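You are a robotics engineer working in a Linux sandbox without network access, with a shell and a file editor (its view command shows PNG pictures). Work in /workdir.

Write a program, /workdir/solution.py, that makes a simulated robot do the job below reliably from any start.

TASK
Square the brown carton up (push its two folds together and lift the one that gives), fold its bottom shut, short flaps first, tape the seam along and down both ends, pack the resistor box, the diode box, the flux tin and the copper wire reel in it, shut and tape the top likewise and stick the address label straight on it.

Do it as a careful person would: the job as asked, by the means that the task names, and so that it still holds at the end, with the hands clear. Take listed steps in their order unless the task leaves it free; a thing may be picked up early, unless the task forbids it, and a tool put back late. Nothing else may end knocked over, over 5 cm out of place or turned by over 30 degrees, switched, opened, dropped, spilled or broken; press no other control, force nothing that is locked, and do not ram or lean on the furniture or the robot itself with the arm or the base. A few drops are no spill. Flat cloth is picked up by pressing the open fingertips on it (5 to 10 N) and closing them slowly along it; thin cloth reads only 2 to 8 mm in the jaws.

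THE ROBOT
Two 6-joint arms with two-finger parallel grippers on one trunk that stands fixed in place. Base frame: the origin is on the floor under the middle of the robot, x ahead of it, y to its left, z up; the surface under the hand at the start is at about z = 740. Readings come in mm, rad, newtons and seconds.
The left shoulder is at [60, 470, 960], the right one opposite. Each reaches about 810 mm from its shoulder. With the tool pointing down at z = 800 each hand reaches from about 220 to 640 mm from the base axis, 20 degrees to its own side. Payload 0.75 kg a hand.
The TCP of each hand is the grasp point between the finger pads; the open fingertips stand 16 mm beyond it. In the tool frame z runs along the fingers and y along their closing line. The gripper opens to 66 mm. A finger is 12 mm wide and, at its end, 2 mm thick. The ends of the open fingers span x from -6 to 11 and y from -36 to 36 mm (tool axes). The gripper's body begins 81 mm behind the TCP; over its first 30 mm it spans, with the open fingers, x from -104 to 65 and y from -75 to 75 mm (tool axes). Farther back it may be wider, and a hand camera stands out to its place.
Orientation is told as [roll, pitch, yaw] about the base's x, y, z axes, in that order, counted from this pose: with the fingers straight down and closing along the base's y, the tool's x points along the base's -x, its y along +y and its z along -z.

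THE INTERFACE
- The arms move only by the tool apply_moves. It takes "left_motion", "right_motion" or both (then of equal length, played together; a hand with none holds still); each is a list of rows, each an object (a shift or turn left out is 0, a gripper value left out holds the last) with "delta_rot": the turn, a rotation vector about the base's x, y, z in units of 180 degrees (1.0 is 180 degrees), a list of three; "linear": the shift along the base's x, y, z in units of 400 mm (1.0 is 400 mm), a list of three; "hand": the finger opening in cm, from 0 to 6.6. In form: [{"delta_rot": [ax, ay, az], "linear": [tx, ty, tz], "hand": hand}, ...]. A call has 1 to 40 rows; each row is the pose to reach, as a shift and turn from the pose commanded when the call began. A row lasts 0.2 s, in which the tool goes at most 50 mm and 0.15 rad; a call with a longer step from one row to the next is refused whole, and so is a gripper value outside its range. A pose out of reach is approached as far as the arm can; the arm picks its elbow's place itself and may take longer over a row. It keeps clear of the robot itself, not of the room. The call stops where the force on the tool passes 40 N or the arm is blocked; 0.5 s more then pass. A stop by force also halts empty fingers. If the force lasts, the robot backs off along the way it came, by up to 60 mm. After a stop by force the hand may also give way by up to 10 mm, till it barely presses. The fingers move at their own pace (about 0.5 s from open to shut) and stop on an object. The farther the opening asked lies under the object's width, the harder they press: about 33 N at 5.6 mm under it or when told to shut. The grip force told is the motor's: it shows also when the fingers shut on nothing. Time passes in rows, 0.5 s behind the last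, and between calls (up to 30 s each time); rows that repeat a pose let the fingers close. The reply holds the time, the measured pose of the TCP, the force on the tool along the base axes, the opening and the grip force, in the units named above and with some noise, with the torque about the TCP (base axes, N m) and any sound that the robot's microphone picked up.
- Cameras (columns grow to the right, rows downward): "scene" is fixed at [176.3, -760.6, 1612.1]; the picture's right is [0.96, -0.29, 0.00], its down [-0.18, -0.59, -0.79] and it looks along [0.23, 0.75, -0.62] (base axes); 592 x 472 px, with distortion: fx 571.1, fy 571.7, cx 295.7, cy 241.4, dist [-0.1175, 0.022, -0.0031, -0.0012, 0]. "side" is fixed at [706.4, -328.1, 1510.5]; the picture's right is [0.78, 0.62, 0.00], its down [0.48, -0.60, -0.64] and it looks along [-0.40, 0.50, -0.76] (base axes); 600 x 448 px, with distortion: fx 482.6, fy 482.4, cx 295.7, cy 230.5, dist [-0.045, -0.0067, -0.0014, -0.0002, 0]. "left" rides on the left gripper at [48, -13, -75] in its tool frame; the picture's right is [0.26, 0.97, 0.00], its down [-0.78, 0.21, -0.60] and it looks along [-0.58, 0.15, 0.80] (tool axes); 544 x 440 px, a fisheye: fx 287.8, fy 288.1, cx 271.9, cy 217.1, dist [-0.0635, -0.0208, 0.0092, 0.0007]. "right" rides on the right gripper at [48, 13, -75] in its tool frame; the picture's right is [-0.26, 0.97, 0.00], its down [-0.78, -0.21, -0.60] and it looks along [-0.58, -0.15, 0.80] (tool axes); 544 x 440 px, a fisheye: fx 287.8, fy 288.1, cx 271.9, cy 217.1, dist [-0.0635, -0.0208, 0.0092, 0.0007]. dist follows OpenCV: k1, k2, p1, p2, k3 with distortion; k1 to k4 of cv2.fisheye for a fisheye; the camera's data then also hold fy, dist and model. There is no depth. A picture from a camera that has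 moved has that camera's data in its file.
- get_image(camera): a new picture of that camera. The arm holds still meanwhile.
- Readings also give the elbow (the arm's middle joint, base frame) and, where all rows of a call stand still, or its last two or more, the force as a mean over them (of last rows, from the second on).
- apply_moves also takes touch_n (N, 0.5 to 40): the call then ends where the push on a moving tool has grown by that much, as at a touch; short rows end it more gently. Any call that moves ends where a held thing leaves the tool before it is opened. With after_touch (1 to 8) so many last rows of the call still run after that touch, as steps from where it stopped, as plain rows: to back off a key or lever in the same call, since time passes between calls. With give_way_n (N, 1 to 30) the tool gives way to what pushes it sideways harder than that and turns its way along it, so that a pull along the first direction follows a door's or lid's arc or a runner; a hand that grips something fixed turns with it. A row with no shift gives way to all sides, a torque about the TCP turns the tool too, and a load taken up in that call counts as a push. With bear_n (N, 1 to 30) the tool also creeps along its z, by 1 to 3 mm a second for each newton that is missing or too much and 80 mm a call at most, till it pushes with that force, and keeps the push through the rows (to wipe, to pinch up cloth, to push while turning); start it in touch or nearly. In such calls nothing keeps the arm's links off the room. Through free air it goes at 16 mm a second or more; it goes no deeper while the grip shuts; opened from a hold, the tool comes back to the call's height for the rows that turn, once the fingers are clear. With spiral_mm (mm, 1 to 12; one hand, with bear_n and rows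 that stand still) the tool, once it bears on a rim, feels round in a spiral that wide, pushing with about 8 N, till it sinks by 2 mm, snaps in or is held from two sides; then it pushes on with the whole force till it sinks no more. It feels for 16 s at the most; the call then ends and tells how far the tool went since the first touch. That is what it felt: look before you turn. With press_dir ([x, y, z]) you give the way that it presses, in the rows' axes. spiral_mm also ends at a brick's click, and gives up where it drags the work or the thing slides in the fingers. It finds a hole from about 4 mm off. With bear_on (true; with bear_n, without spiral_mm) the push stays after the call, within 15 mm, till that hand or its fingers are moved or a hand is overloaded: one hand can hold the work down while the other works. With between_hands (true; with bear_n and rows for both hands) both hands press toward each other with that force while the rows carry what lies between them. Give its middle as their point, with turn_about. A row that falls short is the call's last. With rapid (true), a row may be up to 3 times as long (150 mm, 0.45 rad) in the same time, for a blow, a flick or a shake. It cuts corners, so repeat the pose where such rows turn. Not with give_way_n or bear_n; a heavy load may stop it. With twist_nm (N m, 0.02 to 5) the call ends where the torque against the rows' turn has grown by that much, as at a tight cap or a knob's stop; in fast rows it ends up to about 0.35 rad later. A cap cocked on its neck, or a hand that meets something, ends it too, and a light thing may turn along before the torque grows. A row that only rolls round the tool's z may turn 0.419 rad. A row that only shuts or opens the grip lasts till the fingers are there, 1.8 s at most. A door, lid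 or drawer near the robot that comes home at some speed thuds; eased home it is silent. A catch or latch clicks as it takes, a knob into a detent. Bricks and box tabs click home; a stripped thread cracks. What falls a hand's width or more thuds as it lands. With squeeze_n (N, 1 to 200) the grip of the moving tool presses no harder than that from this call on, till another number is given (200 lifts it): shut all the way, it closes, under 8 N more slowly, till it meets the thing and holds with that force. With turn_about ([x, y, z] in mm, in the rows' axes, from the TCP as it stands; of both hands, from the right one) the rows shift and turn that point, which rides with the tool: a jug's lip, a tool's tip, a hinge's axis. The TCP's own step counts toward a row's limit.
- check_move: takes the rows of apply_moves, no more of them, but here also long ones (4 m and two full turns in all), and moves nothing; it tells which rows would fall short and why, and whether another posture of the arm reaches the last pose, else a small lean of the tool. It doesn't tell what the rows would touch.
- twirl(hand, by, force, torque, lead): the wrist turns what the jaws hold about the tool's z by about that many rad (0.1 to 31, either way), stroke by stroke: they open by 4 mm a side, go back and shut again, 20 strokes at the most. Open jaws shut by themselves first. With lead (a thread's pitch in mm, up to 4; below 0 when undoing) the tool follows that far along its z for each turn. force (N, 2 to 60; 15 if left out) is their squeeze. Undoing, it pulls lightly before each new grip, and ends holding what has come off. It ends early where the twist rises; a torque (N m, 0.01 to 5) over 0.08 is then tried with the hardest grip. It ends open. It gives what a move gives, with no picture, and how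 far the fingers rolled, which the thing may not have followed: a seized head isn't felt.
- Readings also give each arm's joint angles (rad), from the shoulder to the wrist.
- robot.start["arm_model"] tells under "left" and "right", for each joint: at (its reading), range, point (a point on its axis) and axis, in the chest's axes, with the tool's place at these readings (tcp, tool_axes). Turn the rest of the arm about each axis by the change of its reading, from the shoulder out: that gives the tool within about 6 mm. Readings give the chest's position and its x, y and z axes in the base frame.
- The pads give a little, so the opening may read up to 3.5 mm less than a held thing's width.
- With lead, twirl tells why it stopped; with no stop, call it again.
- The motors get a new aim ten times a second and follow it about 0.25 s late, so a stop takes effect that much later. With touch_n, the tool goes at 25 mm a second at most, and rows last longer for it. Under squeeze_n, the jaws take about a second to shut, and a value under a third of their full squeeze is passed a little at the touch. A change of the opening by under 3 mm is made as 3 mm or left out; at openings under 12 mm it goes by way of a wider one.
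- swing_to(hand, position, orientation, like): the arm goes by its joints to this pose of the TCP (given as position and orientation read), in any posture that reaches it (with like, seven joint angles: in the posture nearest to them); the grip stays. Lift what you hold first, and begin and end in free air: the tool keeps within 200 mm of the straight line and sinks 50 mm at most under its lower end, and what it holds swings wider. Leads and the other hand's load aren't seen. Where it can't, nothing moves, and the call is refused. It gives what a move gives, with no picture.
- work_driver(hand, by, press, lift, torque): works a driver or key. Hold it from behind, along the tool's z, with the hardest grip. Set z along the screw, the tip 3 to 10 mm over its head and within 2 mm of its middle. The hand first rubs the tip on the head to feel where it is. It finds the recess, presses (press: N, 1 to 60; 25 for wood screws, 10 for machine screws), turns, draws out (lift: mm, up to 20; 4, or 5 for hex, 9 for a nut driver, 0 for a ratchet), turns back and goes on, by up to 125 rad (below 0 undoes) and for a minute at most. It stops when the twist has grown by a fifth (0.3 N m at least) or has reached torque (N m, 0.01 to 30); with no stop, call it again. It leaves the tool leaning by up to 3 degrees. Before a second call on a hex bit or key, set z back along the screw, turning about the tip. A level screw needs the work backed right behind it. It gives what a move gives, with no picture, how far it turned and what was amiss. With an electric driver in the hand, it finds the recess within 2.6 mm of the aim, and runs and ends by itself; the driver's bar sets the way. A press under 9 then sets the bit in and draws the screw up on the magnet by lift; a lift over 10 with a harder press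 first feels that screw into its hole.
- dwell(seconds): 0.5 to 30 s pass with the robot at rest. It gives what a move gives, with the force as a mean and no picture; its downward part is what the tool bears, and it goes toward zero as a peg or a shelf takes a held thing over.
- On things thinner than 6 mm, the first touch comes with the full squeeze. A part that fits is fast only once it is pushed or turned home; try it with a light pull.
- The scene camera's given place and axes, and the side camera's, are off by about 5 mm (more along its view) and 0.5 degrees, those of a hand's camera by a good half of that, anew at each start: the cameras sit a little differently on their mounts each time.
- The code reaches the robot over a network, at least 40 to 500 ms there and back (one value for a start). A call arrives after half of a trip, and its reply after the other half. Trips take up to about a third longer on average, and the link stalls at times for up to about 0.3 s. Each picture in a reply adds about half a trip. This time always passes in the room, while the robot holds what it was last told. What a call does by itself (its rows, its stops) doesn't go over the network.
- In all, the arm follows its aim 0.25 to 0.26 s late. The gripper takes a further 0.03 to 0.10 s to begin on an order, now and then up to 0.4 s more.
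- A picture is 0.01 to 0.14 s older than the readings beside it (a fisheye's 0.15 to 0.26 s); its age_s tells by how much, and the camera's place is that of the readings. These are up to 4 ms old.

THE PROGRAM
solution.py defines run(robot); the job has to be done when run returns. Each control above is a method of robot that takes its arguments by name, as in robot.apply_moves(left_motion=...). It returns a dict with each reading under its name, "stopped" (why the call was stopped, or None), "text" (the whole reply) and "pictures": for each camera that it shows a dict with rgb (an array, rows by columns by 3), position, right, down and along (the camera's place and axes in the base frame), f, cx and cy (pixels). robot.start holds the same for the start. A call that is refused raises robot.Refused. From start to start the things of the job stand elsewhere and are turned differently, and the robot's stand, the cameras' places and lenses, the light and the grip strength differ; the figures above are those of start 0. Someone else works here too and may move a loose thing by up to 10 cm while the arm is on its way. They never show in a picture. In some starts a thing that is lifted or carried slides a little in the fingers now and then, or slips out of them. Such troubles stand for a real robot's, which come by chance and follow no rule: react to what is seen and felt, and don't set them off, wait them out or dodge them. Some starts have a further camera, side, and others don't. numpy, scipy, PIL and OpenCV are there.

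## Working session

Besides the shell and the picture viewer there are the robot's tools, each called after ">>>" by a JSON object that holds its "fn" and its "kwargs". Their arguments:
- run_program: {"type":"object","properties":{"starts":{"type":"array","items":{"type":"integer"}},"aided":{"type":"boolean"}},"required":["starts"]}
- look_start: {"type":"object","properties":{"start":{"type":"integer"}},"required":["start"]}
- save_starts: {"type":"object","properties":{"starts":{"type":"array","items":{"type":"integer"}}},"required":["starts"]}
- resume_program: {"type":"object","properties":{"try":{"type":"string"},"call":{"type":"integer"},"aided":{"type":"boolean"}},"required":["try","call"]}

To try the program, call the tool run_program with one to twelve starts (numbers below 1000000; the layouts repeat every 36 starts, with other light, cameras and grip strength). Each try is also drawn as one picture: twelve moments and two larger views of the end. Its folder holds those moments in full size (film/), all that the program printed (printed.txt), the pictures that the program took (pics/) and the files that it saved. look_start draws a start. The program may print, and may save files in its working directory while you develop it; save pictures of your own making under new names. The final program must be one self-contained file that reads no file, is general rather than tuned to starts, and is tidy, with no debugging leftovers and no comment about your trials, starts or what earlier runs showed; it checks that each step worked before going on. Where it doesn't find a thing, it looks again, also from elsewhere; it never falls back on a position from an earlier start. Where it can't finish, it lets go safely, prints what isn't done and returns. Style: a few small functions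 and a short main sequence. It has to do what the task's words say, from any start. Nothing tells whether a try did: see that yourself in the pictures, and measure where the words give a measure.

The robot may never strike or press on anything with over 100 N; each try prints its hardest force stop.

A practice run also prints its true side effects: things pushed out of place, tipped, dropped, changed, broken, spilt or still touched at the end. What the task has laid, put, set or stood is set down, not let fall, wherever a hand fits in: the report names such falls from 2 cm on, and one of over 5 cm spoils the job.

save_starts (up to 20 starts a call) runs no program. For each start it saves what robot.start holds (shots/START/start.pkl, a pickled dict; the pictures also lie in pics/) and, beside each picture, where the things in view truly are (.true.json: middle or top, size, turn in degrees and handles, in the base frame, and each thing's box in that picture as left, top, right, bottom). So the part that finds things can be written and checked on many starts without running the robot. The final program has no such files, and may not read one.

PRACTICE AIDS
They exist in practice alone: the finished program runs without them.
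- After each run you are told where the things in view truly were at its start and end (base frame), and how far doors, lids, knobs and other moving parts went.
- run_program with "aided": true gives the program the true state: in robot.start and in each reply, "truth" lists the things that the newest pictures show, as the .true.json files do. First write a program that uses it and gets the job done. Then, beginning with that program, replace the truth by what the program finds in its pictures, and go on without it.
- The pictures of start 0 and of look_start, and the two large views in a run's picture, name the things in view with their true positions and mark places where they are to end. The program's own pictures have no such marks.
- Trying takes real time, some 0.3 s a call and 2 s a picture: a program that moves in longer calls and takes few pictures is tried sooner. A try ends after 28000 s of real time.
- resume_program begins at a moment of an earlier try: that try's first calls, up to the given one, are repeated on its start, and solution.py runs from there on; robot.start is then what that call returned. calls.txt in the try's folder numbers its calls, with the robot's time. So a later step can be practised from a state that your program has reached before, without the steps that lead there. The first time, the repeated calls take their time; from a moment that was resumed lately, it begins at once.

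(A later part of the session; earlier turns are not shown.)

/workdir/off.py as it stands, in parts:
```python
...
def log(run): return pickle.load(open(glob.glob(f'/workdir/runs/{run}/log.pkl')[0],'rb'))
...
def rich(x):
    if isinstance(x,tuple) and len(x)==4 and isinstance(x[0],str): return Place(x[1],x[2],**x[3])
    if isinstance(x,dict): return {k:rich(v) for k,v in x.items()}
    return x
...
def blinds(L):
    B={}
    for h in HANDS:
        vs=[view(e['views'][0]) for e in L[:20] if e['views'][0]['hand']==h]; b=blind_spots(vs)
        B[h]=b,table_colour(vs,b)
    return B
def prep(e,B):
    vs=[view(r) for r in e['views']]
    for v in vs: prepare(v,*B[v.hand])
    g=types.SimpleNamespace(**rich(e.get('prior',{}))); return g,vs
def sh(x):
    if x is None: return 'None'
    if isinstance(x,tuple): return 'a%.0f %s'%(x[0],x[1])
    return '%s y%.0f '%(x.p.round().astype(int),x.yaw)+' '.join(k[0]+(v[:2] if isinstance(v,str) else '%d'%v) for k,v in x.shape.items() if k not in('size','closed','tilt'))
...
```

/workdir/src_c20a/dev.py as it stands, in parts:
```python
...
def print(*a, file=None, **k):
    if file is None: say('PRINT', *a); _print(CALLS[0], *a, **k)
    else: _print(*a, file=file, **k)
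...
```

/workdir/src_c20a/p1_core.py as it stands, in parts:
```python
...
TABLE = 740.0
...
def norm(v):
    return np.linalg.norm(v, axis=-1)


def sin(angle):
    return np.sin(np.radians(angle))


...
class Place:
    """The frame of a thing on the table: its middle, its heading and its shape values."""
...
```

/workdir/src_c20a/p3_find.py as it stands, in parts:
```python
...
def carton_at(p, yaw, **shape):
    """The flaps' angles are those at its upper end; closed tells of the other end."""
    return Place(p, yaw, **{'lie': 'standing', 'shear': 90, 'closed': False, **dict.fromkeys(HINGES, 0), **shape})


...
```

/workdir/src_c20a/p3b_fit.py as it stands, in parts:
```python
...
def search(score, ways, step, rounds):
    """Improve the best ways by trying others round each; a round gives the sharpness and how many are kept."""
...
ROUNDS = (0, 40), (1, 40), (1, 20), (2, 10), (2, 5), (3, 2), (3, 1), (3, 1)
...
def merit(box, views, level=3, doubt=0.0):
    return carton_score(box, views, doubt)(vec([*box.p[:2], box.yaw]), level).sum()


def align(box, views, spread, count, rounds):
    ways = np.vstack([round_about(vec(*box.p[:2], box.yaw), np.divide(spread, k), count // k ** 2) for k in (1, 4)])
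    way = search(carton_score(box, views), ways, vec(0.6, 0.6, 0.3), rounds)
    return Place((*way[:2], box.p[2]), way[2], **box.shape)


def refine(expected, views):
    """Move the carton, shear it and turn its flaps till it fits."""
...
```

```bash
cd /workdir && cut -c1-185 runs/134_start4104/dev.txt | grep -v "find_carton t" | tail -42; echo; cut -c1-150 runs/133_start4104/dev.txt | grep -v "find_carton t" | head -44
```

```text
218 STAGE 2 expt(g) t510
219    .  t511 l 347,345,1066 e0,0,0 F1,1,0 w66  
220    .  t512 r 250,62,1008 e0,-1,-1 F0,4,1 w66  
226 square_up/find_carton carton TRUE 366,269,746 y-1 llying s2 c0 n0 f0 r0 l0 t1 GOT 365,266,745 y-0 llying s2 c0 n0 f0 r0 l0 q79,74 0.9s
227    . square_up/cage_folds t522 l 368,471,848 e1,0,0 F0,0,2 w66  
228    . square_up/cage_folds t526 r 366,59,851 e0,-1,-1 F-4,-6,1 w66  
229    . square_up/cage_folds t527 l 368,468,765 e1,0,-2 F1,0,3 w5 r 367,60,764 e-1,1,0 F0,-1,2 w15  
230    . square_up/cage_folds t528 l 370,468,761 e-1,0,1 F-4,0,2 w5  
231    . square_up/cage_folds t530 l 372,467,749 e-2,0,1 F-2,0,2 w5  
232    . square_up/cage_folds t531 l 372,466,745 e-2,0,2 F-2,0,2 w5  
233    . square_up/cage_folds t532 l 371,466,740 e-2,0,2 F-2,1,3 w5  
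234    . square_up/cage_folds t533 l 371,466,739 e-2,0,1 F-6,1,14 w5  
235    . square_up/cage_folds t535 r 366,62,741 e0,1,-4 F-7,-12,13 w15  
236    . square_up/cage_folds t537 l 371,459,739 e-2,-7,-1 F-6,19,12 w3 r 366,74,740 e0,3,-2 F-9,-28,14 w12  
237    . square_up/pop/press_folds t539 l 371,458,739 e-2,0,-1 F-4,5,8 w4 r 366,74,762 e0,1,3 F5,0,-4 w14  
238    . square_up/pop/press_folds t540 l 371,458,740 e-2,0,-1 F-3,13,8 w4 r 366,74,762 e0,0,2 F3,-6,-3 w13  
239    . square_up/pop/press_folds t541 l 371,458,739 e-2,0,-1 F0,16,5 w4 r 363,75,763 e3,-1,2 F2,-12,-2 w13  
240    . square_up/pop/press_folds t542 l 369,457,739 e0,1,-1 F-1,22,0 w2 r 364,75,763 e2,-1,1 F-1,-21,-2 w12  
241    . square_up/pop/press_folds t543 l 369,456,739 e0,-4,-1 F3,21,9 w5 r 364,77,785 e2,-2,1 F2,-5,-1 w13  
242    . square_up/pop/press_folds t545 l 369,440,740 e0,1,1 F4,9,-4 w4 r 366,78,818 e0,-3,-5 F-2,-6,-2 w14  
243    . square_up/pop/press_folds t547 l 369,413,740 e0,0,1 F3,7,0 w5 r 365,76,849 e2,-2,-3 F-1,-4,-2 w14  
244    . square_up/pop/press_folds t549 l 368,381,741 e1,1,0 F3,4,-5 w5 r 366,76,869 e1,-2,-1 F1,-3,-2 w14  
245    . square_up/pop/press_folds t550 l 371,354,741 e-2,-4,-1 F-5,10,10 w5 r 366,76,883 e0,-2,-2 F1,-2,-3 w14  
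246    . square_up/pop/press_folds t552 l 372,335,741 e-3,-13,-3 F-1,-1,2 w5 r 365,76,886 e1,-2,-3 F-2,-4,0 w15 stopped in row 5 (left hand): the force on the tool passed its limit at 4
247    . square_up/pop/press_folds t553 l 372,335,741 e0,0,0 F0,0,-1 w5  
248    . square_up/pop/press_folds t553 r 365,76,886 e0,0,0 F0,2,0 w15  
248 PRINT square the carton up: stopped in row 5 (left hand): the force on the tool passed its limit at 40 N (the readings are from after the stop); the commanded pose is now the measur
249    . withdraw/release t554 l 372,335,741 e0,0,0 F0,0,0 w5  
250    . withdraw/release t556 l 372,331,746 e0,4,-4 F-1,-4,6 w18  
251    . withdraw/release t559 l 373,370,838 e-1,-2,0 F-1,1,-4 w20  
252    . withdraw/release t559 r 366,75,887 e0,0,0 F2,2,-1 w14  
253    . withdraw/release t561 r 366,75,887 e-1,0,0 F0,1,0 w29  
254    . withdraw/release t564 r 363,51,990 e1,0,-1 F-1,1,-4 w29  heard: thud
262 square_up/find_carton carton TRUE 358,194,790 y1 llying s37 c0 n0 f1 r0 l0 t0 GOT 352,144,745 y0 llying s2 c0 n0 f0 r0 l0 q61,12 2.4s
263    . square_up/lay_ready/drag/slide t580 r 290,-299,1028 e0,-1,2 F3,4,2 w66  
264    . square_up/lay_ready/drag/slide t585 l 352,156,854 e0,-2,-1 F-4,3,0 w20  
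265    . square_up/lay_ready/drag/slide t586 l 354,153,785 e-2,1,-17 F-6,6,23 w19  
266    . square_up/lay_ready/drag/slide t587 l 355,151,786 e-3,3,-18 F-4,4,11 w20 stopped in row 2 (left hand): the force on the tool passed its limit at 43 N (the readings are from aft
267    . square_up/lay_ready/drag/slide t588 l 355,151,787 e0,0,-1 F-1,2,7 w19  
268    . square_up/lay_ready/drag/slide t589 r 289,-301,1026 e0,0,0 F0,-2,0 w66  
268 PRINT square the carton up: stopped in row 2 (left hand): the force on the tool passed its limit at 43 N (the readings are from after the stop); the commanded pose is now the measur
268 PRINT Not done: QUIT stage 2

218 STAGE 2 expt(g) t712
219    .  t712 l 323,398,1090 e0,0,0 F1,1,1 w66  
220    .  t713 r 274,46,1045 e-1,0,-1 F1,2,1 w66  
226 square_up/find_carton carton TRUE 334,305,801 y5 llying s50 c0 n0 f0 r0 l0 t0 GOT 334,178,745 y-1 llying s2 c0 n0 f0 r0 l0 q5,67 2.0s
227    . square_up/lay_ready/drag/slide t724 r 290,-295,1027 e0,-5,2 F3,3,2 w66  
228    . square_up/lay_ready/drag/slide t729 l 335,158,854 e-1,0,-1 F-3,4,1 w20  
229    . square_up/lay_ready/drag/slide t730 l 332,160,769 e2,-2,-1 F0,-2,2 w20  
230    . square_up/lay_ready/drag/slide t731 l 335,159,768 e-1,0,0 F-3,3,3 w20  
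231    . square_up/lay_ready/drag/slide t732 l 335,157,760 e-2,1,-1 F-2,3,4 w20  
232    . square_up/lay_ready/drag/slide t733 l 335,158,755 e-1,0,0 F-2,3,4 w20  
233    . square_up/lay_ready/drag/slide t734 l 335,158,752 e-2,1,-1 F-1,2,4 w20  
234    . square_up/lay_ready/drag/slide t735 l 336,158,748 e-2,1,0 F2,-2,14 w20  
235    . square_up/lay_ready/drag/slide t738 l 367,243,748 e1,1,0 F1,-8,4 w20  
236    . square_up/lay_ready/drag/slide t740 l 372,245,849 e-3,-1,-1 F0,1,-3 w20  
242 square_up/lay_ready/find_carton carton TRUE 349,393,762 y5 llying s13 c0 n0 f0 r0 l0 t1 GOT 374,192,745 y6 llying s2 c0 n0 f0 r0 l0 q4,67 0.8s
243    . square_up/lay_ready/drag/slide t754 r 289,-298,1028 e1,-2,2 F3,2,1 w66  
244    . square_up/lay_ready/drag/slide t757 l 359,331,855 e1,0,-2 F1,0,2 w20  
245    . square_up/lay_ready/drag/slide t758 l 359,329,770 e1,2,-2 F0,-1,3 w20  
246    . square_up/lay_ready/drag/slide t759 l 361,332,766 e0,0,2 F0,0,3 w20  
247    . square_up/lay_ready/drag/slide t760 l 360,333,757 e0,-2,2 F1,-1,3 w20  
248    . square_up/lay_ready/drag/slide t761 l 361,334,753 e0,-2,2 F0,-1,3 w20  
249    . square_up/lay_ready/drag/slide t762 l 361,333,751 e0,-2,0 F-1,0,10 w20  
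250    . square_up/lay_ready/drag/slide t763 l 361,333,750 e0,-2,-2 F-3,1,28 w20  
251    . square_up/lay_ready/drag/slide t766 l 369,402,751 e-1,2,-3 F3,-9,8 w19  
252    . square_up/lay_ready/drag/slide t767 l 369,407,847 e-1,-3,1 F-1,0,-4 w20  
260 square_up/lay_ready/find_carton carton TRUE 370,440,760 y-17 llying s12 c0 n0 f0 r0 l0 t1 GOT 304,254,745 y-17 llying s2 c0 n0 f0 r0 l0 q4,68 0.7s
261    . square_up/lay_ready/drag/slide t781 r 290,-300,1029 e0,0,1 F3,2,3 w66  
262    . square_up/lay_ready/drag/slide t785 l 277,159,853 e-1,-1,0 F2,-1,2 w20  
263    . square_up/lay_ready/drag/slide t786 l 277,158,770 e-1,0,-2 F1,0,2 w20  
264    . square_up/lay_ready/drag/slide t787 l 276,159,766 e0,-1,2 F1,0,3 w20  
265    . square_up/lay_ready/drag/slide t788 l 276,157,768 e0,1,0 F0,0,-4 w20  
266    . square_up/lay_ready/drag/slide t790 l 277,154,761 e-1,3,-2 F0,-1,2 w20  
267    . square_up/lay_ready/drag/slide t790 l 276,155,756 e-1,2,-1 F0,0,3 w20  
268    . square_up/lay_ready/drag/slide t791 l 277,154,753 e-1,3,-2 F0,-2,3 w20  
269    . square_up/lay_ready/drag/slide t792 l 273,160,743 e2,-2,5 F0,1,2 w20  
270    . square_up/lay_ready/drag/slide t796 l 369,170,742 e-1,-6,7 F-4,4,0 w20  
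271    . square_up/lay_ready/drag/slide t797 l 369,165,847 e-1,-1,1 F-1,1,-3 w20  
279 square_up/lay_ready/find_carton carton TRUE 370,440,760 y-17 llying s12 c0 n0 f0 r0 l0 t1 GOT 302,253,745 y-17 llying s2 c0 n0 f0 r0 l0 q5,67 0.8s
280    . square_up/lay_ready/drag/slide t812 r 288,-298,1029 e2,-2,1 F2,3,0 w66  
281    . square_up/lay_ready/drag/slide t815 l 273,160,854 e1,-3,-1 F0,-1,2 w20  
282    . square_up/lay_ready/drag/slide t817 l 272,158,769 e1,-1,-1 F1,-1,2 w20  
283    . square_up/lay_ready/drag/slide t818 l 273,156,767 e0,1,1 F-2,4,2 w20  
284    . square_up/lay_ready/drag/slide t819 l 273,155,759 e0,2,0 F-2,3,2 w20  
285    . square_up/lay_ready/drag/slide t820 l 274,154,755 e0,2,0 F-1,2,3 w20  
```

View /workdir/runs/134_start4104/film.png

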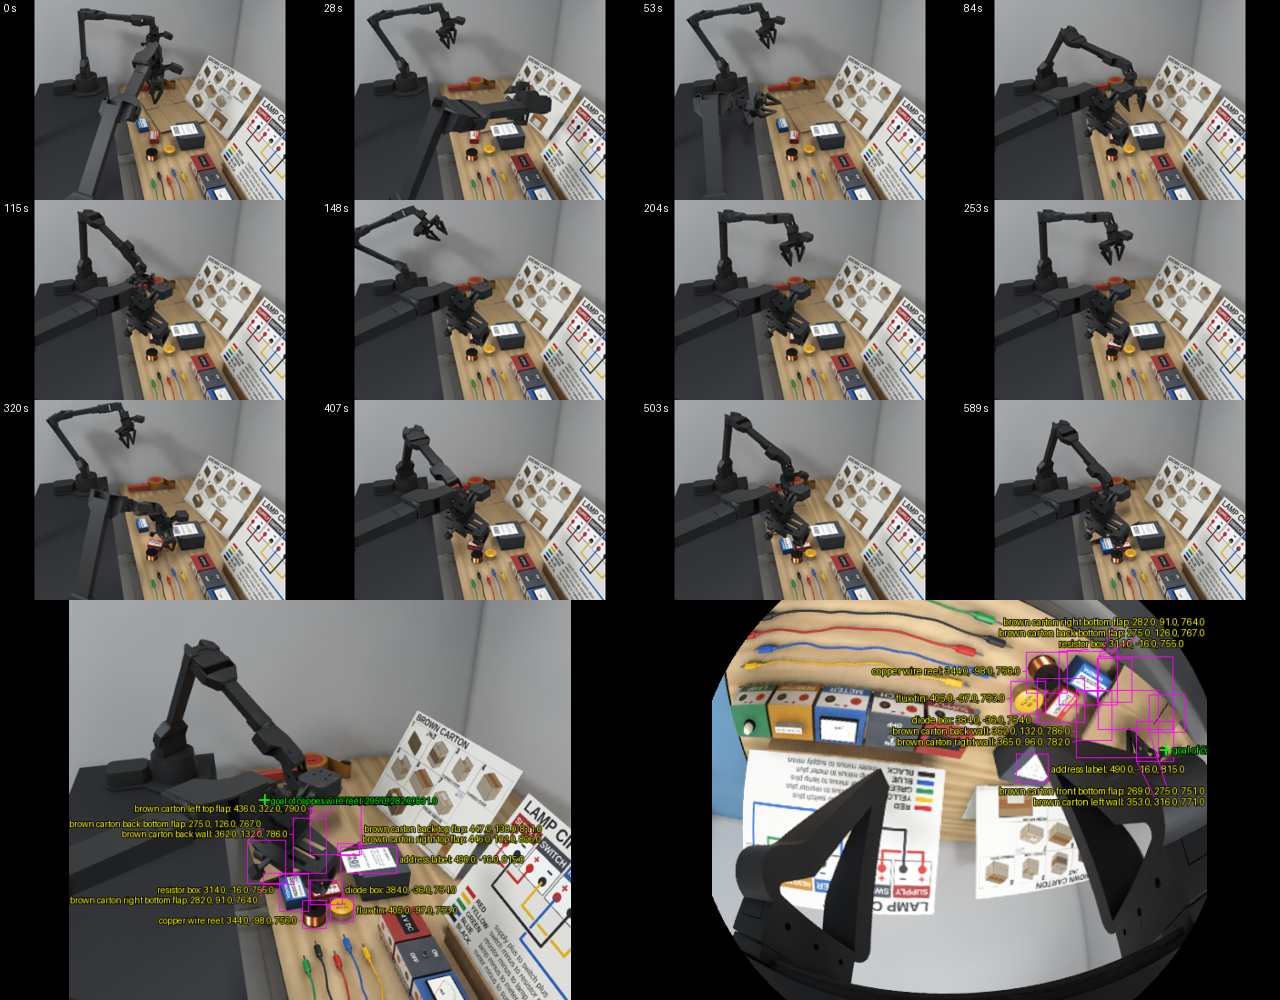

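```bash
cd /workdir && sed -n 286,346p src/p3b_fit.py; grep -n "def carton_plates" -A32 src/p3b_fit.py; grep -n "def carton_at" -A8 src/*.py;  grep -n "def block_of" -A14 src/p3*.py; cat off.py | head -50
```

```text
def merit(box, views, level=3, doubt=0.0):
    return carton_score(box, views, doubt)(vec([*box.p[:2], box.yaw]), level).sum()


def align(box, views, spread, count, rounds):
    ways = np.vstack([round_about(vec(*box.p[:2], box.yaw), np.divide(spread, k), count // k ** 2) for k in (1, 4)])
    way = search(carton_score(box, views), ways, vec(0.6, 0.6, 0.3), rounds)
    return Place((*way[:2], box.p[2]), way[2], **box.shape)


def refine(expected, views):
    """Move the carton, shear it and turn its flaps till it fits."""
    def best(trials, level, doubt=0.0):
        return max(trials, key=lambda trial: merit(trial, views, level, doubt) - 3 * abs(trial.shape['shear'] - shear)
                   - 0.5 * sum(abs(trial.shape[flap] - expected.shape[flap]) for flap in HINGES))

    shear = expected.shape['shear']
    box = align(expected, views, (120, 110, 36), 6000, ROUNDS[:5])
    box = best([align(box.shifted(shear=shear + more), views, (12, 12, 4), 150, ROUNDS[4:7])
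                for more in range(-8, 9, 4)], 2)
    folded = expected.shape['left'] > 38
    if folded:
        box = best([box.shifted(left=angle, right=angle) for angle in (47, 90)], 2, 0.2)
    loose = () if box.shape['lie'] != 'standing' or box.shape['left'] == 90 else ('left', 'right') if folded else HINGES
    for level, changes in ((1, range(-54, 55, 6)), (2, range(-9, 10, 3)), (3, range(-2, 3))):
        for flap in loose:
            most = 115 if HINGES[flap][0][0] else 62
            box = best([box.shifted(**{flap: min(most, box.shape[flap] + more)}) for more in changes], level)
        box = best([box.shifted(shear=box.shape['shear'] + more) for more in range(-2, 3)], max(level, 2))
        box = align(box, views, (0, 0, 0), 0, [(max(level, 2), 1)] * 3)
    return box


def fit_carton(g, views):
    """The carton as it is expected, or else lying as it did when it was last seen, or None."""
    guesses = [g.carton] + [g.seen] * bool(g.seen and abs(g.seen.p[2] - g.carton.p[2]) > 5)
    for guess in guesses:
        if guess is None or guess.shape['shear'] < 10:
            flat = locate(FLAT, views, (270, 90, TABLE + 5), (610, 400), range(-40, 41, 5), 0.55, **FLAT_SHAPE)
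            return flat and align(flat, views, (3, 3, 1), 50, ROUNDS[4:])
        box = refine(guess, views)
        if merit(box, views, doubt=0.48) > 0:
            return box


# Spots that the tape has to cover, in the shut carton's frame, each with the normal of its face.
SEAM = np.array([(114, 0, z, *X) for z in (13, 30, 45)] + [(x, 0, 55, *Z) for x in np.linspace(102, -102, 13)]
                + [(-114, 0, z, *-X) for z in (45, 30, 13)])


def tape_seen(box, views):
    """Whether each spot of the seam is more orange than the card to both sides of it."""
    points, normals = box.p + SEAM[:, :3] @ box.R.T, SEAM[:, 3:] @ box.R.T
    seen = np.zeros(len(SEAM), bool)
    for view in views:
        across = points[:, None] + np.outer((-45, -11, 11, 45), box.R[:, 1])
        red, _, blue = sample(np.float32(cv2.blur(view.rgb, (3, 3))), view.pixels(across)).T
        pale = (blue + 1) / (red + 1)
        facing = ((view.p - points) * normals).sum(1) > 0.2 * norm(view.p - points)
        seen |= facing & (pale[1:3].min(0) < 0.82 * pale[[0, 3]].min(0))
    return seen
src/p3_find.py:13:def carton_at(p, yaw, **shape):
src/p3_find.py-14-    """The flaps' angles are those at its upper end; closed tells of the other end."""
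src/p3_find.py-15-    return Place(p, yaw, **{'lie': 'standing', 'shear': 90, 'closed': False, **dict.fromkeys(HINGES, 0), **shape})
src/p3_find.py-16-
src/p3_find.py-17-
src/p3_find.py-18-FLAT_SHAPE = carton_at((0, 0, 0), 0, lie='lying', shear=2).shape
src/p3_find.py-19-
src/p3_find.py-20-
src/p3_find.py-21-def beside(box, hand):
src/p3_find.py:53:def block_of(thing):
src/p3_find.py-54-    if 'size' in thing.shape:
src/p3_find.py-55-        return thing.p, thing.R, vec(*thing.shape['size']) / 2
src/p3_find.py-56-    corners = edges_of(carton_plates(thing.shape)).reshape(-1, 3)
src/p3_find.py-57-    return thing.point(*(corners.max(0) + corners.min(0)) / 2), thing.R, np.ptp(corners, axis=0) / 2
src/p3_find.py-58-
src/p3_find.py-59-
src/p3_find.py-60-def outline(good, margin):
src/p3_find.py-61-    """Points round a good's footprint."""
src/p3_find.py-62-    length, width, _ = good.shape['size']
src/p3_find.py-63-    angles = np.arange(0, 360, 15)
src/p3_find.py-64-    ring = np.c_[cos(angles), sin(angles), 0 * angles]
src/p3_find.py-65-    if length > width:
src/p3_find.py-66-        ring /= abs(ring).max(1, keepdims=True)
src/p3_find.py-67-    return good.p + ring * (length / 2 + margin, width / 2 + margin, 0) @ good.R.T
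# offline helpers: from off import *
import sys,pickle,glob,time,numpy as np
np.set_printoptions(precision=1,suppress=True,linewidth=170)
for f in ('p1_core','p2_camera','p3_find','p3b_fit'): exec(compile(open(f'/workdir/src/{f}.py').read(),f,'exec'))
def log(run): return pickle.load(open(glob.glob(f'/workdir/runs/{run}/log.pkl')[0],'rb'))
def view(r):
    v=View(r['hand'],r['q'],r['picture']).correct(r['offsets'],r['mount']); v.rec=r; return v
def rich(x):
    if isinstance(x,tuple) and len(x)==4 and isinstance(x[0],str): return Place(x[1],x[2],**x[3])
    if isinstance(x,dict): return {k:rich(v) for k,v in x.items()}
    return x
def mont(ims,cols,name='a',scale=1):
    ims=[cv2.resize(np.ascontiguousarray(i),None,fx=scale,fy=scale,interpolation=cv2.INTER_AREA if scale<1 else cv2.INTER_CUBIC) if scale!=1 else i for i in ims]
    while len(ims)%cols: ims.append(0*ims[0])
    cv2.imwrite(f'/workdir/v/{name}.png',np.vstack([np.hstack(ims[i:i+cols]) for i in range(0,len(ims),cols)])[...,::-1])
def line(im,v,a,b,col=(0,255,0),s=1):
    P=v.pixels(np.linspace(a,b,12)); cv2.polylines(im,[np.int32(((P+.5)*s-.5)*16)],False,col,1,cv2.LINE_AA,4)
def ortho(v,G,z,hx,hy,s=1):
    u,w=np.meshgrid(np.arange(-hx,hx,1/s)+.5/s,np.arange(hy,-hy,-1/s)-.5/s)
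    return sample(v.rgb,v.pixels(G.p+np.stack([u,w,0*u+z],-1)@G.R.T)).copy()
import types,os
RUNS=[d.split('/')[-1] for d in sorted(glob.glob('/workdir/runs/0[89]*')+glob.glob('/workdir/runs/1*')) if os.path.exists(d+'/log.pkl') and open(d+'/dev.txt').read(400).count('STAGE 0') and d.split('/')[-1]>='085']
def blinds(L):
    B={}
    for h in HANDS:
        vs=[view(e['views'][0]) for e in L[:20] if e['views'][0]['hand']==h]; b=blind_spots(vs)
        B[h]=b,table_colour(vs,b)
    return B
def prep(e,B):
    vs=[view(r) for r in e['views']]
    for v in vs: prepare(v,*B[v.hand])
    g=types.SimpleNamespace(**rich(e.get('prior',{}))); return g,vs
def sh(x):
    if x is None: return 'None'
    if isinstance(x,tuple): return 'a%.0f %s'%(x[0],x[1])
    return '%s y%.0f '%(x.p.round().astype(int),x.yaw)+' '.join(k[0]+(v[:2] if isinstance(v,str) else '%d'%v) for k,v in x.shape.items() if k not in('size','closed','tilt'))
def draw(im,v,pieces,col,s=1):
    for P in v.pixels(pieces): cv2.polylines(im,[np.int32(((P+.5)*s-.5)*16)],False,col,1,cv2.LINE_AA,4)
def drawbox(im,v,box,col,s=1):
    pl=carton_plates(box.shape); pc=in_sight(box.local(v.p),strokes(edges_of(pl)),pl); draw(im,v,box.p+pc@box.R.T,col,s)
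def big(v,s): return cv2.resize(v.rgb,None,fx=s,fy=s,interpolation=cv2.INTER_CUBIC)
```

```bash
cd /workdir && python3 - <<'E'
import glob,re,numpy as np
R=[]
for f in sorted(glob.glob('runs/1*/dev.txt')):
    run=[]
    for l in open(f):
        if '. square_up/pop/press_folds' in l and ' r ' in l and ' l ' in l:
            m=re.search(r' l (\S+) e(\S+) F(\S+) w',l); run.append(np.r_[[np.array(x.split(','),int) for x in m.groups()]].ravel())
        elif run:
            if len(run)==10: R.append((f.split('/')[1],np.array(run)))
            run=[]
A=np.array([r[1] for r in R]); print(len(A))
for k in range(4,10): print(k,'z %.1f ez %.1f ey %.1f  Fy %.1f±%.1f max %d Fz %.1f±%.1f max %d'%(A[:,k,2].mean(),A[:,k,5].mean(),A[:,k,4].mean(),A[:,k,7].mean(),A[:,k,7].std(),A[:,k,7].max(),A[:,k,8].mean(),A[:,k,8].std(),A[:,k,8].max()))
for n,r in sorted(R,key=lambda r:-r[1][8:,8].max())[:10]: print(n,r[7:,7:].tolist())
# carton fits with a weak view
Q=[]
for f in sorted(glob.glob('runs/1*/dev.txt')):
    for l in open(f):
        m=re.search(r'carton TRUE (\S+) y(\S+) llying s(\d+).* GOT (\S+) y(\S+) llying s(\d+).* q(\S+)',l)
        if m: Q.append((min(map(int,m[7].split(','))),m[7],int(m[3]),int(m[6]),m[1],m[4],f.split('/')[1]))
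F=[q for q in Q if q[3]<10]; print(len(F)); [print(q) for q in sorted(set(F)) if '133_' not in q[-1] and q[0]<50]
print([ (q[2],q[3],q[1]) for q in Q if 5<q[2]<75 and '133_' not in q[-1]])
E
```

```text
79
4 z 742.6 ez -1.7 ey -1.0  Fy 16.2±2.3 max 23 Fz -1.0±4.6 max 11
5 z 742.7 ez 0.3 ey -0.0  Fy 9.4±1.2 max 12 Fz -4.5±1.2 max 3
6 z 742.5 ez 0.4 ey 0.2  Fy 5.8±1.6 max 18 Fz -4.3±1.7 max 7
7 z 742.5 ez 0.4 ey 0.2  Fy 3.7±1.4 max 14 Fz -4.4±2.5 max 16
8 z 742.7 ez -0.3 ey -0.1  Fy 3.8±2.3 max 12 Fz 2.9±2.8 max 11
9 z 742.9 ez -1.2 ey -0.5  Fy 4.3±2.2 max 9 Fz 3.7±2.3 max 9
108_start62 [[2, -4], [12, 11], [7, 7]]
117_start2002 [[3, -4], [10, 11], [3, 3]]
134_start4104 [[4, -5], [10, 10], [-1, 2]]
117_start2000 [[5, -4], [7, 6], [8, 9]]
121_start3014 [[3, -4], [8, 9], [7, 8]]
121_start3016 [[3, -4], [9, 9], [8, 6]]
127_start4064 [[4, -5], [7, 6], [9, 9]]
119_start2008 [[4, -5], [2, 2], [7, 8]]
119_start3008 [[4, -4], [6, 6], [7, 8]]
121_start3013 [[4, -5], [8, 8], [4, 3]]
208
(6, '102,6', 2, 2, '366,272,746', '368,276,745', '121_start3011')
(6, '102,6', 2, 2, '536,247,746', '540,252,745', '121_start3011')
(7, '106,7', 2, 2, '536,247,746', '541,252,745', '117_start2003')
(11, '100,11', 2, 2, '450,255,746', '447,258,745', '121_start2019')
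(11, '96,11', 2, 2, '450,255,746', '446,258,745', '119_start2019')
(11, '99,11', 2, 2, '450,255,746', '447,259,745', '118_start2019')
(12, '61,12', 37, 2, '358,194,790', '352,144,745', '134_start4104')
(13, '100,13', 2, 2, '450,255,746', '447,259,745', '110_start1011')
(13, '79,13', 2, 2, '451,252,746', '448,256,745', '118_start2019')
(13, '98,13', 2, 2, '371,263,746', '368,264,745', '117_start2001')
(14, '113,14', 2, 2, '363,290,746', '368,287,745', '118_start2012')
(15, '109,15', 2, 2, '365,273,746', '367,277,745', '117_start2003')
(16, '88,16', 2, 2, '450,255,746', '447,259,745', '118_start2019')
(18, '107,18', 2, 2, '372,267,746', '377,270,745', '107_start33')
(19, '83,19', 2, 2, '458,328,746', '462,328,745', '119_start3004')
(19, '85,19', 2, 2, '463,263,746', '459,263,745', '108_start57')
(21, '104,21', 2, 2, '372,289,746', '376,289,745', '108_start52')
(22, '88,22', 2, 2, '452,249,746', '449,253,745', '118_start2019')
(23, '93,23', 2, 2, '369,289,746', '373,286,745', '108_start32')
(24, '101,24', 2, 2, '427,318,746', '434,314,745', '118_start2012')
(25, '87,25', 2, 2, '375,258,746', '371,259,745', '108_start57')
(27, '89,27', 2, 2, '458,328,746', '462,328,745', '119_start3004')
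(28, '28,90', 2, 2, '366,260,746', '361,261,745', '121_start3009')
(28, '75,28', 2, 2, '463,263,746', '459,263,745', '117_start2001')
(28, '99,28', 2, 2, '371,263,746', '367,264,745', '108_start57')
(29, '95,29', 2, 2, '412,289,746', '413,288,745', '118_start2014')
(30, '102,30', 2, 2, '360,291,746', '365,288,745', '127_start4064')
(30, '104,30', 2, 2, '368,278,746', '369,281,745', '107_start34')
(30, '30,80', 2, 2, '463,263,746', '460,264,745', '121_start3009')
(31, '93,31', 2, 2, '412,289,746', '411,290,745', '107_start34')
(32, '100,32', 2, 2, '364,288,746', '369,288,745', '119_start3004')
(34, '113,34', 2, 2, '371,300,746', '374,300,745', '108_start31')
(35, '85,35', 2, 2, '458,328,746', '463,328,745', '108_start52')
(36, '123,36', 2, 2, '363,263,746', '366,265,745', '107_start33')
(37, '78,37', 2, 2, '427,318,746', '433,313,745', '107_start32')
(39, '103,39', 2, 2, '361,290,746', '365,290,745', '119_start3004')
(39, '39,69', 2, 2, '463,263,746', '461,263,745', '121_start3009')
(39, '76,39', 2, 2, '367,288,746', '371,285,745', '107_start32')
(40, '115,40', 2, 2, '371,300,746', '375,300,745', '107_start31')
(40, '84,40', 2, 2, '463,263,746', '459,262,745', '127_start4053')
(41, '101,41', 2, 2, '363,263,746', '365,265,745', '118_start2013')
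(42, '93,42', 2, 2, '397,263,746', '409,264,745', '127_start4050')
(43, '87,43', 2, 2, '355,271,746', '363,268,745', '119_start3005')
(45, '74,45', 2, 2, '507,270,746', '517,266,745', '119_start3005')
(45, '79,45', 2, 2, '427,318,746', '433,313,745', '108_start32')
(47, '74,47', 2, 2, '463,263,746', '460,261,745', '127_start4053')
(47, '83,47', 2, 2, '506,270,746', '516,265,745', '119_start3005')
(48, '98,48', 2, 2, '351,290,746', '353,292,745', '108_start31')
(49, '100,49', 2, 2, '367,284,746', '363,287,745', '119_start2019')
[(37, 2, '61,12')]
```

```bash
cd /workdir && sed -n 1,52p src/p3_find.py; grep -n "def locate" -A22 src/p3b_fit.py; grep -n "^FLAT\b" -A8 src/p3b_fit.py; grep -n "^ROUNDS" src/p3*.py; grep -n "def search" -A14 src/p*.py | cut -d- -f3- | head -20
```

```text
# ---------------------------------------------------------------- the shapes of the things

GOODS = {'resistor box': (84, 50, 30), 'diode box': (66, 44, 28), 'flux tin': (51, 51, 26),
         'copper wire reel': (52, 52, 32)}
# For each flap: the outward normal of its wall, and how far out and up its hinge is.
HINGES = {'near': (-X, 110, 47), 'far': (X, 110, 47), 'right': (-Y, 75, 51), 'left': (Y, 75, 51)}
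# How the standing carton is turned in each of its other ways to lie.
LIES = {'standing': np.eye(3), 'on end': turn(Y, -90), 'lying': turn(Y, -90) @ turn(Z, -90)}


def carton_at(p, yaw, **shape):
    """The flaps' angles are those at its upper end; closed tells of the other end."""
    return Place(p, yaw, **{'lie': 'standing', 'shear': 90, 'closed': False, **dict.fromkeys(HINGES, 0), **shape})


FLAT_SHAPE = carton_at((0, 0, 0), 0, lie='lying', shear=2).shape


def beside(box, hand):
    """The frame of a square carton that shares the long wall on this side with a sheared one."""
    shear = box.shape['shear']
    return box.shifted(SIDE[hand] * 75 * cos(shear), SIDE[hand] * 75 * (sin(shear) - 1))


def carton_plates(shape):
    """The walls and flaps as blocks (middle, axes, half sizes) in the carton's frame."""
    across, lie, plates = vec(cos(shape['shear']), sin(shape['shear']), 0), LIES[shape['lie']], []
    for flap, (outward, reach, height) in HINGES.items():
        if outward[0]:
            middle, along, half = outward * reach, across * outward[0], 75
        else:
            middle, along, half = across * reach * outward[1], -X * outward[1], 110
        normal = np.cross(along, Z)
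        middle = middle + 2 * normal
        plates.append((middle, np.c_[along, Z, normal], vec(half, height, 2)))
        for end, angle in ((1, shape[flap]), (-1, 90 * shape['closed'])):
            R = turn(along, -end * angle) @ np.c_[along, Z, normal]
            plates.append((middle + end * (height * Z + 38 * R[:, 1]), R, vec(half - 1, 38, 2)))
    return [(lie @ p, lie @ R, half) for p, R, half in plates]


CORNERS = np.array(list(itertools.product((-1, 1), repeat=3)))
EDGES = np.array([pair for pair in itertools.combinations(CORNERS, 2) if norm(pair[0] - pair[1]) == 2])


def edges_of(blocks):
    """The two ends of each edge of the blocks."""
    return np.vstack([p + EDGES * half @ R.T for p, R, half in blocks])


197:def locate(pattern, views, low, high, yaws, least=0.7, **shape):
198-    """The place between two level corners where a pattern fits, or None."""
199-    score = pattern_score(pattern, views, lambda points, ways: placed(points, ways, low[2]))
200-    grid = np.mgrid[low[0]:high[0]:7, low[1]:high[1]:7, :1].reshape(3, -1).T
201-    ways = best_of(score, np.vstack([grid + (0, 0, yaw) for yaw in yaws]), 0, 1500)
202-    way = search(score, ways, vec(0.6, 0.6, np.ptp(yaws) ** 0.5 / 20), ROUNDS[1:])
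203-    if score(way[None], 3).max() > least:
204-        return Place((*way[:2], low[2]), way[2], **shape)
205-
206-
207:def locate_good(name, views, low, high, floor):
208-    length, width, height = size = GOODS[name]
209-    yaws = range(-180, 180, 20) if length > width else [0]
210-    places = (locate(pattern, views, (*low, floor + height / 2), high, yaws, least, size=size)
211-              for pattern, least in good_patterns(name))
212-    return next(filter(None, places), None)
213-
214-
215-def fit_good(g, name, views):
216-    return locate_good(name, views, (230, -200), (720, 420), TABLE)
217-
218-
219-def fit_packed(g, name, views):
220-    return locate_good(name, views, g.carton.p[:2] - (100, 70), g.carton.p[:2] + (100, 70), TABLE + 8)
221-
222-
223-def fit_label(g, views):
224-    return locate(LABEL, views, (450, -150, TABLE + 75), (680, 220), range(-30, 31, 10), 0.85)
225-
226-
227-def fit_stuck(g, views):
228-    top = g.carton.point(0, 0, 55)
229-    return locate(LABEL, views, top - (80, 80, 0), top + (80, 80, 0), g.carton.yaw + np.arange(-30, 31, 10), 0.6)
112:FLAT = ([rectangle(0, 0, 3, 127, 187), SLITS],
113-        [(SLITS, 'slit', True), (np.vstack([SLITS + 10 * Y, SLITS - 10 * Y, SLITS * (0.35, 1, 1)]), 'card', True)])
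114-# The tape gun from above: its handle, the roll on its hub, and the roller.
115-ROLLER = vec(142.5, -51.5, 0)
116-GUN = ([rectangle(-89, -18, 15, 64, 11), circle(39, 9.5, 25, 36), circle(39, 9.5, 25, 53),
117-        circle(*ROLLER + 27 * Z, 11)],
118-       [(rectangle(-89, -18, 18, 59, 6), 'red', True), (circle(39, 9.5, 25, 30), 'red', True),
119-        (circle(39, 9.5, 25, 45), 'orange', True)])
120-# The gun when it has fallen on its face: the plate hides most of the roll.
src/p3b_fit.py:177:ROUNDS = (0, 40), (1, 40), (1, 20), (2, 10), (2, 5), (3, 2), (3, 1), (3, 1)
src/p3b_fit.py:167:def search(score, ways, step, rounds):
    """Improve the best ways by trying others round each; a round gives the sharpness and how many are kept."""
    rng = np.random.default_rng(0)
    for level, kept in rounds:
        best = best_of(score, ways, level, kept)[:, None]
        near = np.hstack([best, best + rng.normal(size=(len(best), 16 + 60 // kept, len(step))) * step * BLURS[level]])
        ways = near[range(len(best)), score(np.vstack(near), level).sum(0).reshape(len(best), -1).argmax(1)]
    return ways[0]


ROUNDS = (0, 40), (1, 40), (1, 20), (2, 10), (2, 5), (3, 2), (3, 1), (3, 1)


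def round_about(way, spread, count):
    return np.vstack([way, way + np.random.default_rng(0).uniform(-1, 1, (count, len(way))) * spread])
```

>>> {"fn": "resume_program", "kwargs": {"try": "131_start4104", "call": 331, "aided": true}}

```text
start 4104: the program ran to its end; ended at 722 s after 46 calls; force stops 4, the hardest at 42 N; side effects: pc carton is still touched; pc carton left is still touched; pc carton right is still touched; picture: runs/135_start4104/film.png
truly, at the start (base frame, mm): resistor box middle [322.0, 143.0, 755.0], turned 92.0 degrees; brown carton inside top [443.0, 332.0, 818.0], turned -81.0 degrees; diode box middle [362.0, 38.0, 754.0], turned -105.0 degrees; flux tin middle [406.0, -71.0, 753.0], turned -173.0 degrees; copper wire reel middle [325.0, -79.0, 756.0], turned 95.0 degrees; address label middle [490.0, -16.0, 815.0], turned -94.0 degrees; brown carton left wall middle [482.0, 373.0, 748.0], turned to 2.0 degrees (shut 90.0, open 0.0); brown carton left bottom flap middle [398.0, 360.0, 748.0], turned to 0.0 degrees (shut 90.0, open 0.0); label feeder middle [516.0, -17.0, 777.0], turned -94.0 degrees; red tape gun middle [452.0, 548.0, 769.0], turned 3.0 degrees; brown carton front bottom flap middle [400.0, 325.0, 742.0], turned to 0.0 degrees (shut 90.0, open 0.0); brown carton left top flap middle [566.0, 386.0, 748.0], turned to 0.0 degrees (shut 90.0, open 0.0); brown carton front top flap middle [575.0, 352.0, 742.0], turned to 0.0 degrees (shut 90.0, open 0.0); brown carton right bottom flap middle [432.0, 143.0, 744.0], turned to -0.0 degrees (shut 90.0, open 0.0); blue banana plug middle [391.0, -188.0, 746.0], turned 90.0 degrees; black banana plug middle [329.0, -191.0, 746.0], turned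 90.0 degrees
truly, at the end (base frame, mm): resistor box middle [313.0, -14.0, 755.0], turned 91.0 degrees; brown carton inside top [326.0, 343.0, 818.0], turned -88.0 degrees; diode box middle [384.0, -36.0, 754.0], turned 1.0 degrees; flux tin middle [405.0, -97.0, 753.0], turned 173.0 degrees; copper wire reel middle [344.0, -98.0, 756.0], turned -160.0 degrees; address label middle [490.0, -17.0, 815.0], turned -93.0 degrees; brown carton left wall middle [370.0, 380.0, 757.0], turned to 9.1 degrees (shut 90.0, open 0.0); brown carton right wall middle [376.0, 160.0, 754.0], turned to 9.1 degrees (shut 90.0, open 0.0); brown carton left bottom flap middle [285.0, 378.0, 758.0], turned to -1.0 degrees (shut 90.0, open 0.0); brown carton left top flap middle [455.0, 383.0, 758.0], turned to -0.0 degrees (shut 90.0, open 0.0); brown carton right bottom flap middle [291.0, 158.0, 754.0], turned to 0.2 degrees (shut 90.0, open 0.0); brown carton right top flap middle [461.0, 163.0, 754.0], turned to 1.0 degrees (shut 90.0, open 0.0); brown carton back wall middle [375.0, 196.0, 769.0], turned to 170.9 degrees (shut 90.0, open 0.0); red tape gun middle [452.0, 550.0, 769.0], turned 1.0 degrees; brown carton front bottom flap middle [282.0, 342.0, 742.0], turned to 0.9 degrees (shut 90.0, open 0.0); brown carton front top flap middle [459.0, 347.0, 742.0], turned to 0.2 degrees (shut 90.0, open 0.0)
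truly, parts that move: brown carton left wall turns from 90 (shut) to 0 (open) degrees: 2 at the start, 2 to 88.6 on the way, 9.1 at the end; brown carton left bottom flap turns from 90 (shut) to 0 (open) degrees: 0 at the start, -6.5 to 0.1 on the way, -1 at the end; brown carton front bottom flap turns from 90 (shut) to 0 (open) degrees: 0 at the start, 0 to 7.2 on the way, 0.9 at the end; brown carton left top flap turns from 90 (shut) to 0 (open) degrees: 0 at the start, 0 to 0.3 on the way, -0 at the end; brown carton front top flap turns from 90 (shut) to 0 (open) degrees: 0 at the start, 0 to 0.8 on the way, 0.2 at the end; brown carton right bottom flap turns from 90 (shut) to 0 (open) degrees: -0 at the start, -0 to 0.8 on the way, 0.2 at the end; brown carton back bottom flap turns from 90 (shut) to 0 (open) degrees: 0 at the start, -3 to 0 on the way, -1 at the end; brown carton right wall turns from 90 (shut) to 0 (open) degrees: 2 at the start, 2 to 88.6 on the way, 9.1 at the end
240 square the carton up: stopped in row 7 (right hand): the force on the tool passed its limit at 40 N (the readings are from after the stop); the commanded pose is now the measured one
264 square the carton up: stopped in row 7 (right hand): the force on the tool passed its limit at 40 N (the readings are from after the stop); the commanded pose is now the measured one
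264 Not done: QUIT stage 2
```

```bash
cd /workdir && cut -c1-165 runs/135_start4104/dev.txt | grep -v "find_carton t" | head -22; grep -E "carton TRUE" runs/135_start4104/dev.txt | cut -c1-165; python3 - <<'E'
import glob,re,numpy as np
R=[]
for f in sorted(glob.glob('runs/1*/dev.txt')):
    for l in open(f):
        if '. square_up/cage_folds' in l and ' r ' in l and ' l ' in l:
            m=re.findall(r' [lr] (\S+) e(\S+) F(\S+) w(\d+)',l); v=np.r_[[np.array(x.split(','),int) for mm in m for x in mm[:3]]].ravel()
            if v[2]<750 and v[7]>8: R.append(np.r_[v,np.linalg.norm(v[6:9]),np.linalg.norm(v[15:18])])
A=np.array(R); np.set_printoptions(precision=1,suppress=True,linewidth=170); print(len(A)); print(A.mean(0)); print(A.std(0)); print(np.sort(A[:,-1])[-12:], np.sort(A[:,-2])[-5:])
E
```

```text
218 STAGE 2 expt(g) t646
219    .  t647 l 347,344,1066 e0,0,0 F0,1,-1 w66  
220    .  t648 r 252,61,1007 e0,-1,0 F0,2,0 w66  
226 square_up/find_carton carton TRUE 369,265,750 y1 llying s4 c0 n-1 f0 r1 l-1 t1 GOT 369,267,745 y1 llying s2 c0 n0 f0 r0 l0 q93,82 0.8s
227    . square_up/cage_folds t658 l 368,471,847 e1,1,0 F0,0,2 w66  
228    . square_up/cage_folds t662 r 373,59,852 e1,0,-2 F-4,-6,1 w66  
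229    . square_up/cage_folds t663 l 368,468,764 e1,1,-1 F1,1,2 w6 r 376,61,767 e-2,1,-2 F0,-2,2 w15  
230    . square_up/cage_folds t664 l 369,469,761 e0,0,1 F-3,0,1 w6 r 373,61,762 e1,1,3 F-3,-4,1 w15  
231    . square_up/cage_folds t666 r 371,63,765 e3,-2,0 F-1,-1,-3 w15  
232    . square_up/cage_folds t667 r 373,60,765 e1,1,0 F5,6,-2 w15  
233    . square_up/cage_folds t668 l 371,466,750 e-2,1,0 F-1,0,2 w6  
234    . square_up/cage_folds t669 l 370,466,746 e-1,1,1 F-2,0,3 w6  
235    . square_up/cage_folds t670 l 370,465,741 e-1,1,1 F-3,0,3 w6  
236    . square_up/cage_folds t671 l 370,466,739 e-1,1,0 F-7,1,13 w6  
237    . square_up/cage_folds t673 r 374,62,741 e0,2,-4 F-9,-14,16 w16  
238    . square_up/cage_folds t675 l 368,458,739 e1,-6,0 F0,3,9 w4 r 375,73,740 e-2,5,-2 F0,-1,7 w13 stopped in row 7 (right hand): the force on the tool passed its 
239    . square_up/cage_folds t676 l 368,458,739 e0,0,0 F0,3,4 w4  
240    . square_up/cage_folds t677 r 375,72,741 e0,0,0 F-2,-2,2 w13  
240 PRINT square the carton up: stopped in row 7 (right hand): the force on the tool passed its limit at 40 N (the readings are from after the stop); the commanded p
241    . withdraw/release t677 l 368,458,739 e0,0,0 F1,1,3 w4  
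242    . withdraw/release t682 l 369,459,742 e0,-1,-3 F-2,3,9 w16  
243    . withdraw/release t685 l 367,481,843 e1,1,0 F-1,0,-3 w19  
226 square_up/find_carton carton TRUE 369,265,750 y1 llying s4 c0 n-1 f0 r1 l-1 t1 GOT 369,267,745 y1 llying s2 c0 n0 f0 r0 l0 q93,82 0.8s
252 square_up/find_carton carton TRUE 371,275,756 y1 llying s9 c0 n-1 f0 r0 l-1 t1 GOT 367,270,745 y1 llying s2 c0 n0 f0 r0 l0 q94,7 0.9s
86
[372.9 462.7 742.1   0.1  -4.   -1.6   0.2  16.    4.  369.1  83.8 744.7   0.7   0.2  -2.9  -9.  -25.5  12.7  17.2  29.9]
[ 6.  10.8  2.   1.2  1.9  0.8  3.4  2.6  3.8  9.7 10.8  2.5  1.9  2.4  1.   1.9  4.6  2.5  2.9  5.3]
[35.5 35.6 35.7 36.6 36.6 36.9 36.9 37.7 37.9 37.9 38.6 38.6] [21.9 22.2 23.3 23.3 23.9]
```

```bash
cd /workdir && python3 - <<'E'
import glob,re,numpy as np
R=[]
for f in sorted(glob.glob('runs/1*/dev.txt')):
    prev=''
    for l in open(f):
        if '. square_up/cage_folds' in l and ' r ' in l and ' l ' in l:
            m=re.findall(r' [lr] (\S+) e(\S+) F(\S+) w(\d+)',l); v=np.r_[[np.array(x.split(','),int) for mm in m for x in mm[:3]]].ravel()
            if v[2]<750 and v[1]-v[10]<395: R.append((v[1]-v[10],v[7],int(np.linalg.norm(v[15:18])),int(m[1][3]),'stop' in l,f.split('/')[1]))
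R.sort(); print(len(R)); print(R[:14]); print([r[:3] for r in R[14::4]]); print([r for r in R if r[4]])
E
```

```text
94
[(np.int64(365), np.int64(8), 16, 16, False, '117_start2003'), (np.int64(365), np.int64(11), 17, 16, False, '107_start33'), (np.int64(366), np.int64(9), 15, 15, False, '127_start4053'), (np.int64(366), np.int64(10), 16, 15, False, '118_start2013'), (np.int64(367), np.int64(7), 13, 16, False, '121_start3009'), (np.int64(367), np.int64(7), 14, 15, False, '121_start3011'), (np.int64(367), np.int64(7), 19, 16, False, '121_start2019'), (np.int64(367), np.int64(11), 19, 16, False, '119_start2019'), (np.int64(367), np.int64(12), 17, 15, False, '107_start34'), (np.int64(368), np.int64(9), 14, 14, False, '117_start2001'), (np.int64(368), np.int64(15), 14, 15, False, '110_start1011'), (np.int64(376), np.int64(12), 27, 13, False, '127_start4005'), (np.int64(376), np.int64(12), 30, 14, False, '118_start2018'), (np.int64(377), np.int64(14), 31, 13, False, '121_start3017')]
[(np.int64(377), np.int64(15), 31), (np.int64(378), np.int64(11), 32), (np.int64(378), np.int64(15), 26), (np.int64(379), np.int64(12), 28), (np.int64(379), np.int64(15), 24), (np.int64(379), np.int64(16), 28), (np.int64(379), np.int64(17), 28), (np.int64(380), np.int64(15), 27), (np.int64(380), np.int64(16), 31), (np.int64(380), np.int64(16), 32), (np.int64(380), np.int64(17), 31), (np.int64(380), np.int64(18), 30), (np.int64(381), np.int64(14), 34), (np.int64(381), np.int64(17), 27), (np.int64(381), np.int64(17), 33), (np.int64(381), np.int64(18), 33), (np.int64(381), np.int64(20), 34), (np.int64(382), np.int64(18), 29), (np.int64(383), np.int64(0), 5), (np.int64(385), np.int64(19), 32)]
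[(np.int64(382), np.int64(1), 6, 13, True, '135_start4104'), (np.int64(383), np.int64(0), 5, 14, True, '117_start2008'), (np.int64(385), np.int64(3), 7, 13, True, '135_start4104'), (np.int64(388), np.int64(-2), 4, 15, True, '110_start1008')]
```

```bash
cd /workdir && cat > t50.py <<'E'
from off import *
def gaping(box, shear):
    return Place((*box.p[:2], TABLE + 3 + 75 * sin(shear)), box.yaw, **{**box.shape, 'shear': shear})
def half_open(guess, views):
    def best(trials, level):
        return max(trials, key=lambda trial: merit(trial, views, level, 0.3))
    box = best([align(gaping(guess, shear), views, (90, 130, 30), 3000, ROUNDS[:5]) for shear in range(6, 75, 8)], 2)
    return best([align(gaping(box, box.shape['shear'] + more), views, (6, 6, 2), 50, ROUNDS[4:]) for more in range(-4, 5, 2)], 3)
B=blinds(log('132_start4104'))
for run,n in (('134_start4104',9),('133_start4104',6),('135_start4104',9),('132_start4104',9)):
    for e in [e for e in log(run) if e['kind']=='carton'][:n]:
        g,vs=prep(e,B); t=rich(e['true']); t0=time.time()
        guess=carton_at((370,np.clip(t.p[1],230,360),818),0,lie='lying',shear=83)
        b=half_open(guess,vs); q=lambda b:merit(b,vs)/(merit(b,vs)-merit(b,vs,doubt=1))
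        r=refine(guess,vs)
        print(run[:3],e['call'],len(vs),sh(t)[:34],'|',sh(b)[:34],'q%.2f'%q(b),'%.1fs'%(time.time()-t0),'| sq',sh(r)[:30],'q%.2f'%q(r))
E
python3 t50.py
```

```text
134 226 2 [366 269 746] y-1 lly s2 n0 f0 r0  | [365 267 746] y-1 lly s2 n0 f0 r0  q0.50 7.6s | sq [348 242 818] y-2 lly s79 n0 f q0.22
134 262 2 [358 194 790] y1 lly s37 n0 f1 r0  | [357 189 787] y1 lly s36 n0 f0 r0  q0.62 6.9s | sq [295 304 818] y-5 lly s86 n0 f q0.22
133 226 2 [334 305 801] y5 lly s50 n0 f0 r0  | [333 305 799] y5 lly s48 n0 f0 r0  q0.76 6.8s | sq [334 240 818] y5 lly s83 n0 f0 q0.28
133 242 2 [349 393 762] y5 lly s13 n0 f0 r0  | [348 391 759] y4 lly s12 n0 f0 r0  q0.60 6.9s | sq [309 313 818] y4 lly s83 n0 f0 q0.24
133 260 2 [370 440 760] y-17 lly s12 n0 f0 r | [369 439 756] y-17 lly s10 n0 f0 r q0.60 7.0s | sq [321 256 818] y-13 lly s83 n0  q0.19
133 279 2 [370 440 760] y-17 lly s12 n0 f0 r | [369 439 756] y-18 lly s10 n0 f0 r q0.60 7.0s | sq [322 255 818] y-13 lly s83 n0  q0.19
133 297 2 [370 440 760] y-17 lly s12 n0 f0 r | [370 439 756] y-18 lly s10 n0 f0 r q0.62 6.5s | sq [325 253 818] y-14 lly s83 n0  q0.19
133 316 2 [370 440 760] y-17 lly s12 n0 f0 r | [370 439 756] y-17 lly s10 n0 f0 r q0.62 6.4s | sq [325 253 818] y-14 lly s83 n0  q0.20
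135 226 2 [369 265 750] y1 lly s4 n-1 f0 r1  | [367 263 748] y1 lly s4 n0 f0 r0 l q0.52 6.8s | sq [348 233 818] y-2 lly s83 n0 f q0.19
135 252 2 [371 275 756] y1 lly s9 n-1 f0 r0  | [369 272 756] y1 lly s10 n0 f0 r0  q0.52 7.2s | sq [347 176 818] y1 lly s75 n0 f0 q0.28
132 78 2 [499 264 746] y9 lly s2 n0 f0 r0 l | [307 252 761] y4 lly s14 n0 f0 r0  q0.33 6.3s | sq [445 166 818] y10 lly s86 n0 f q0.28
132 234 2 [368 267 746] y0 lly s2 n0 f0 r0 l | [366 264 746] y-0 lly s2 n0 f0 r0  q0.50 6.8s | sq [347 232 818] y-2 lly s83 n0 f q0.21
132 273 2 [377 206 818] y-14 lly s82 n0 f0 r | [379 216 815] y-15 lly s74 n0 f0 r q0.57 6.7s | sq [375 203 818] y-14 lly s83 n0  q0.75
```

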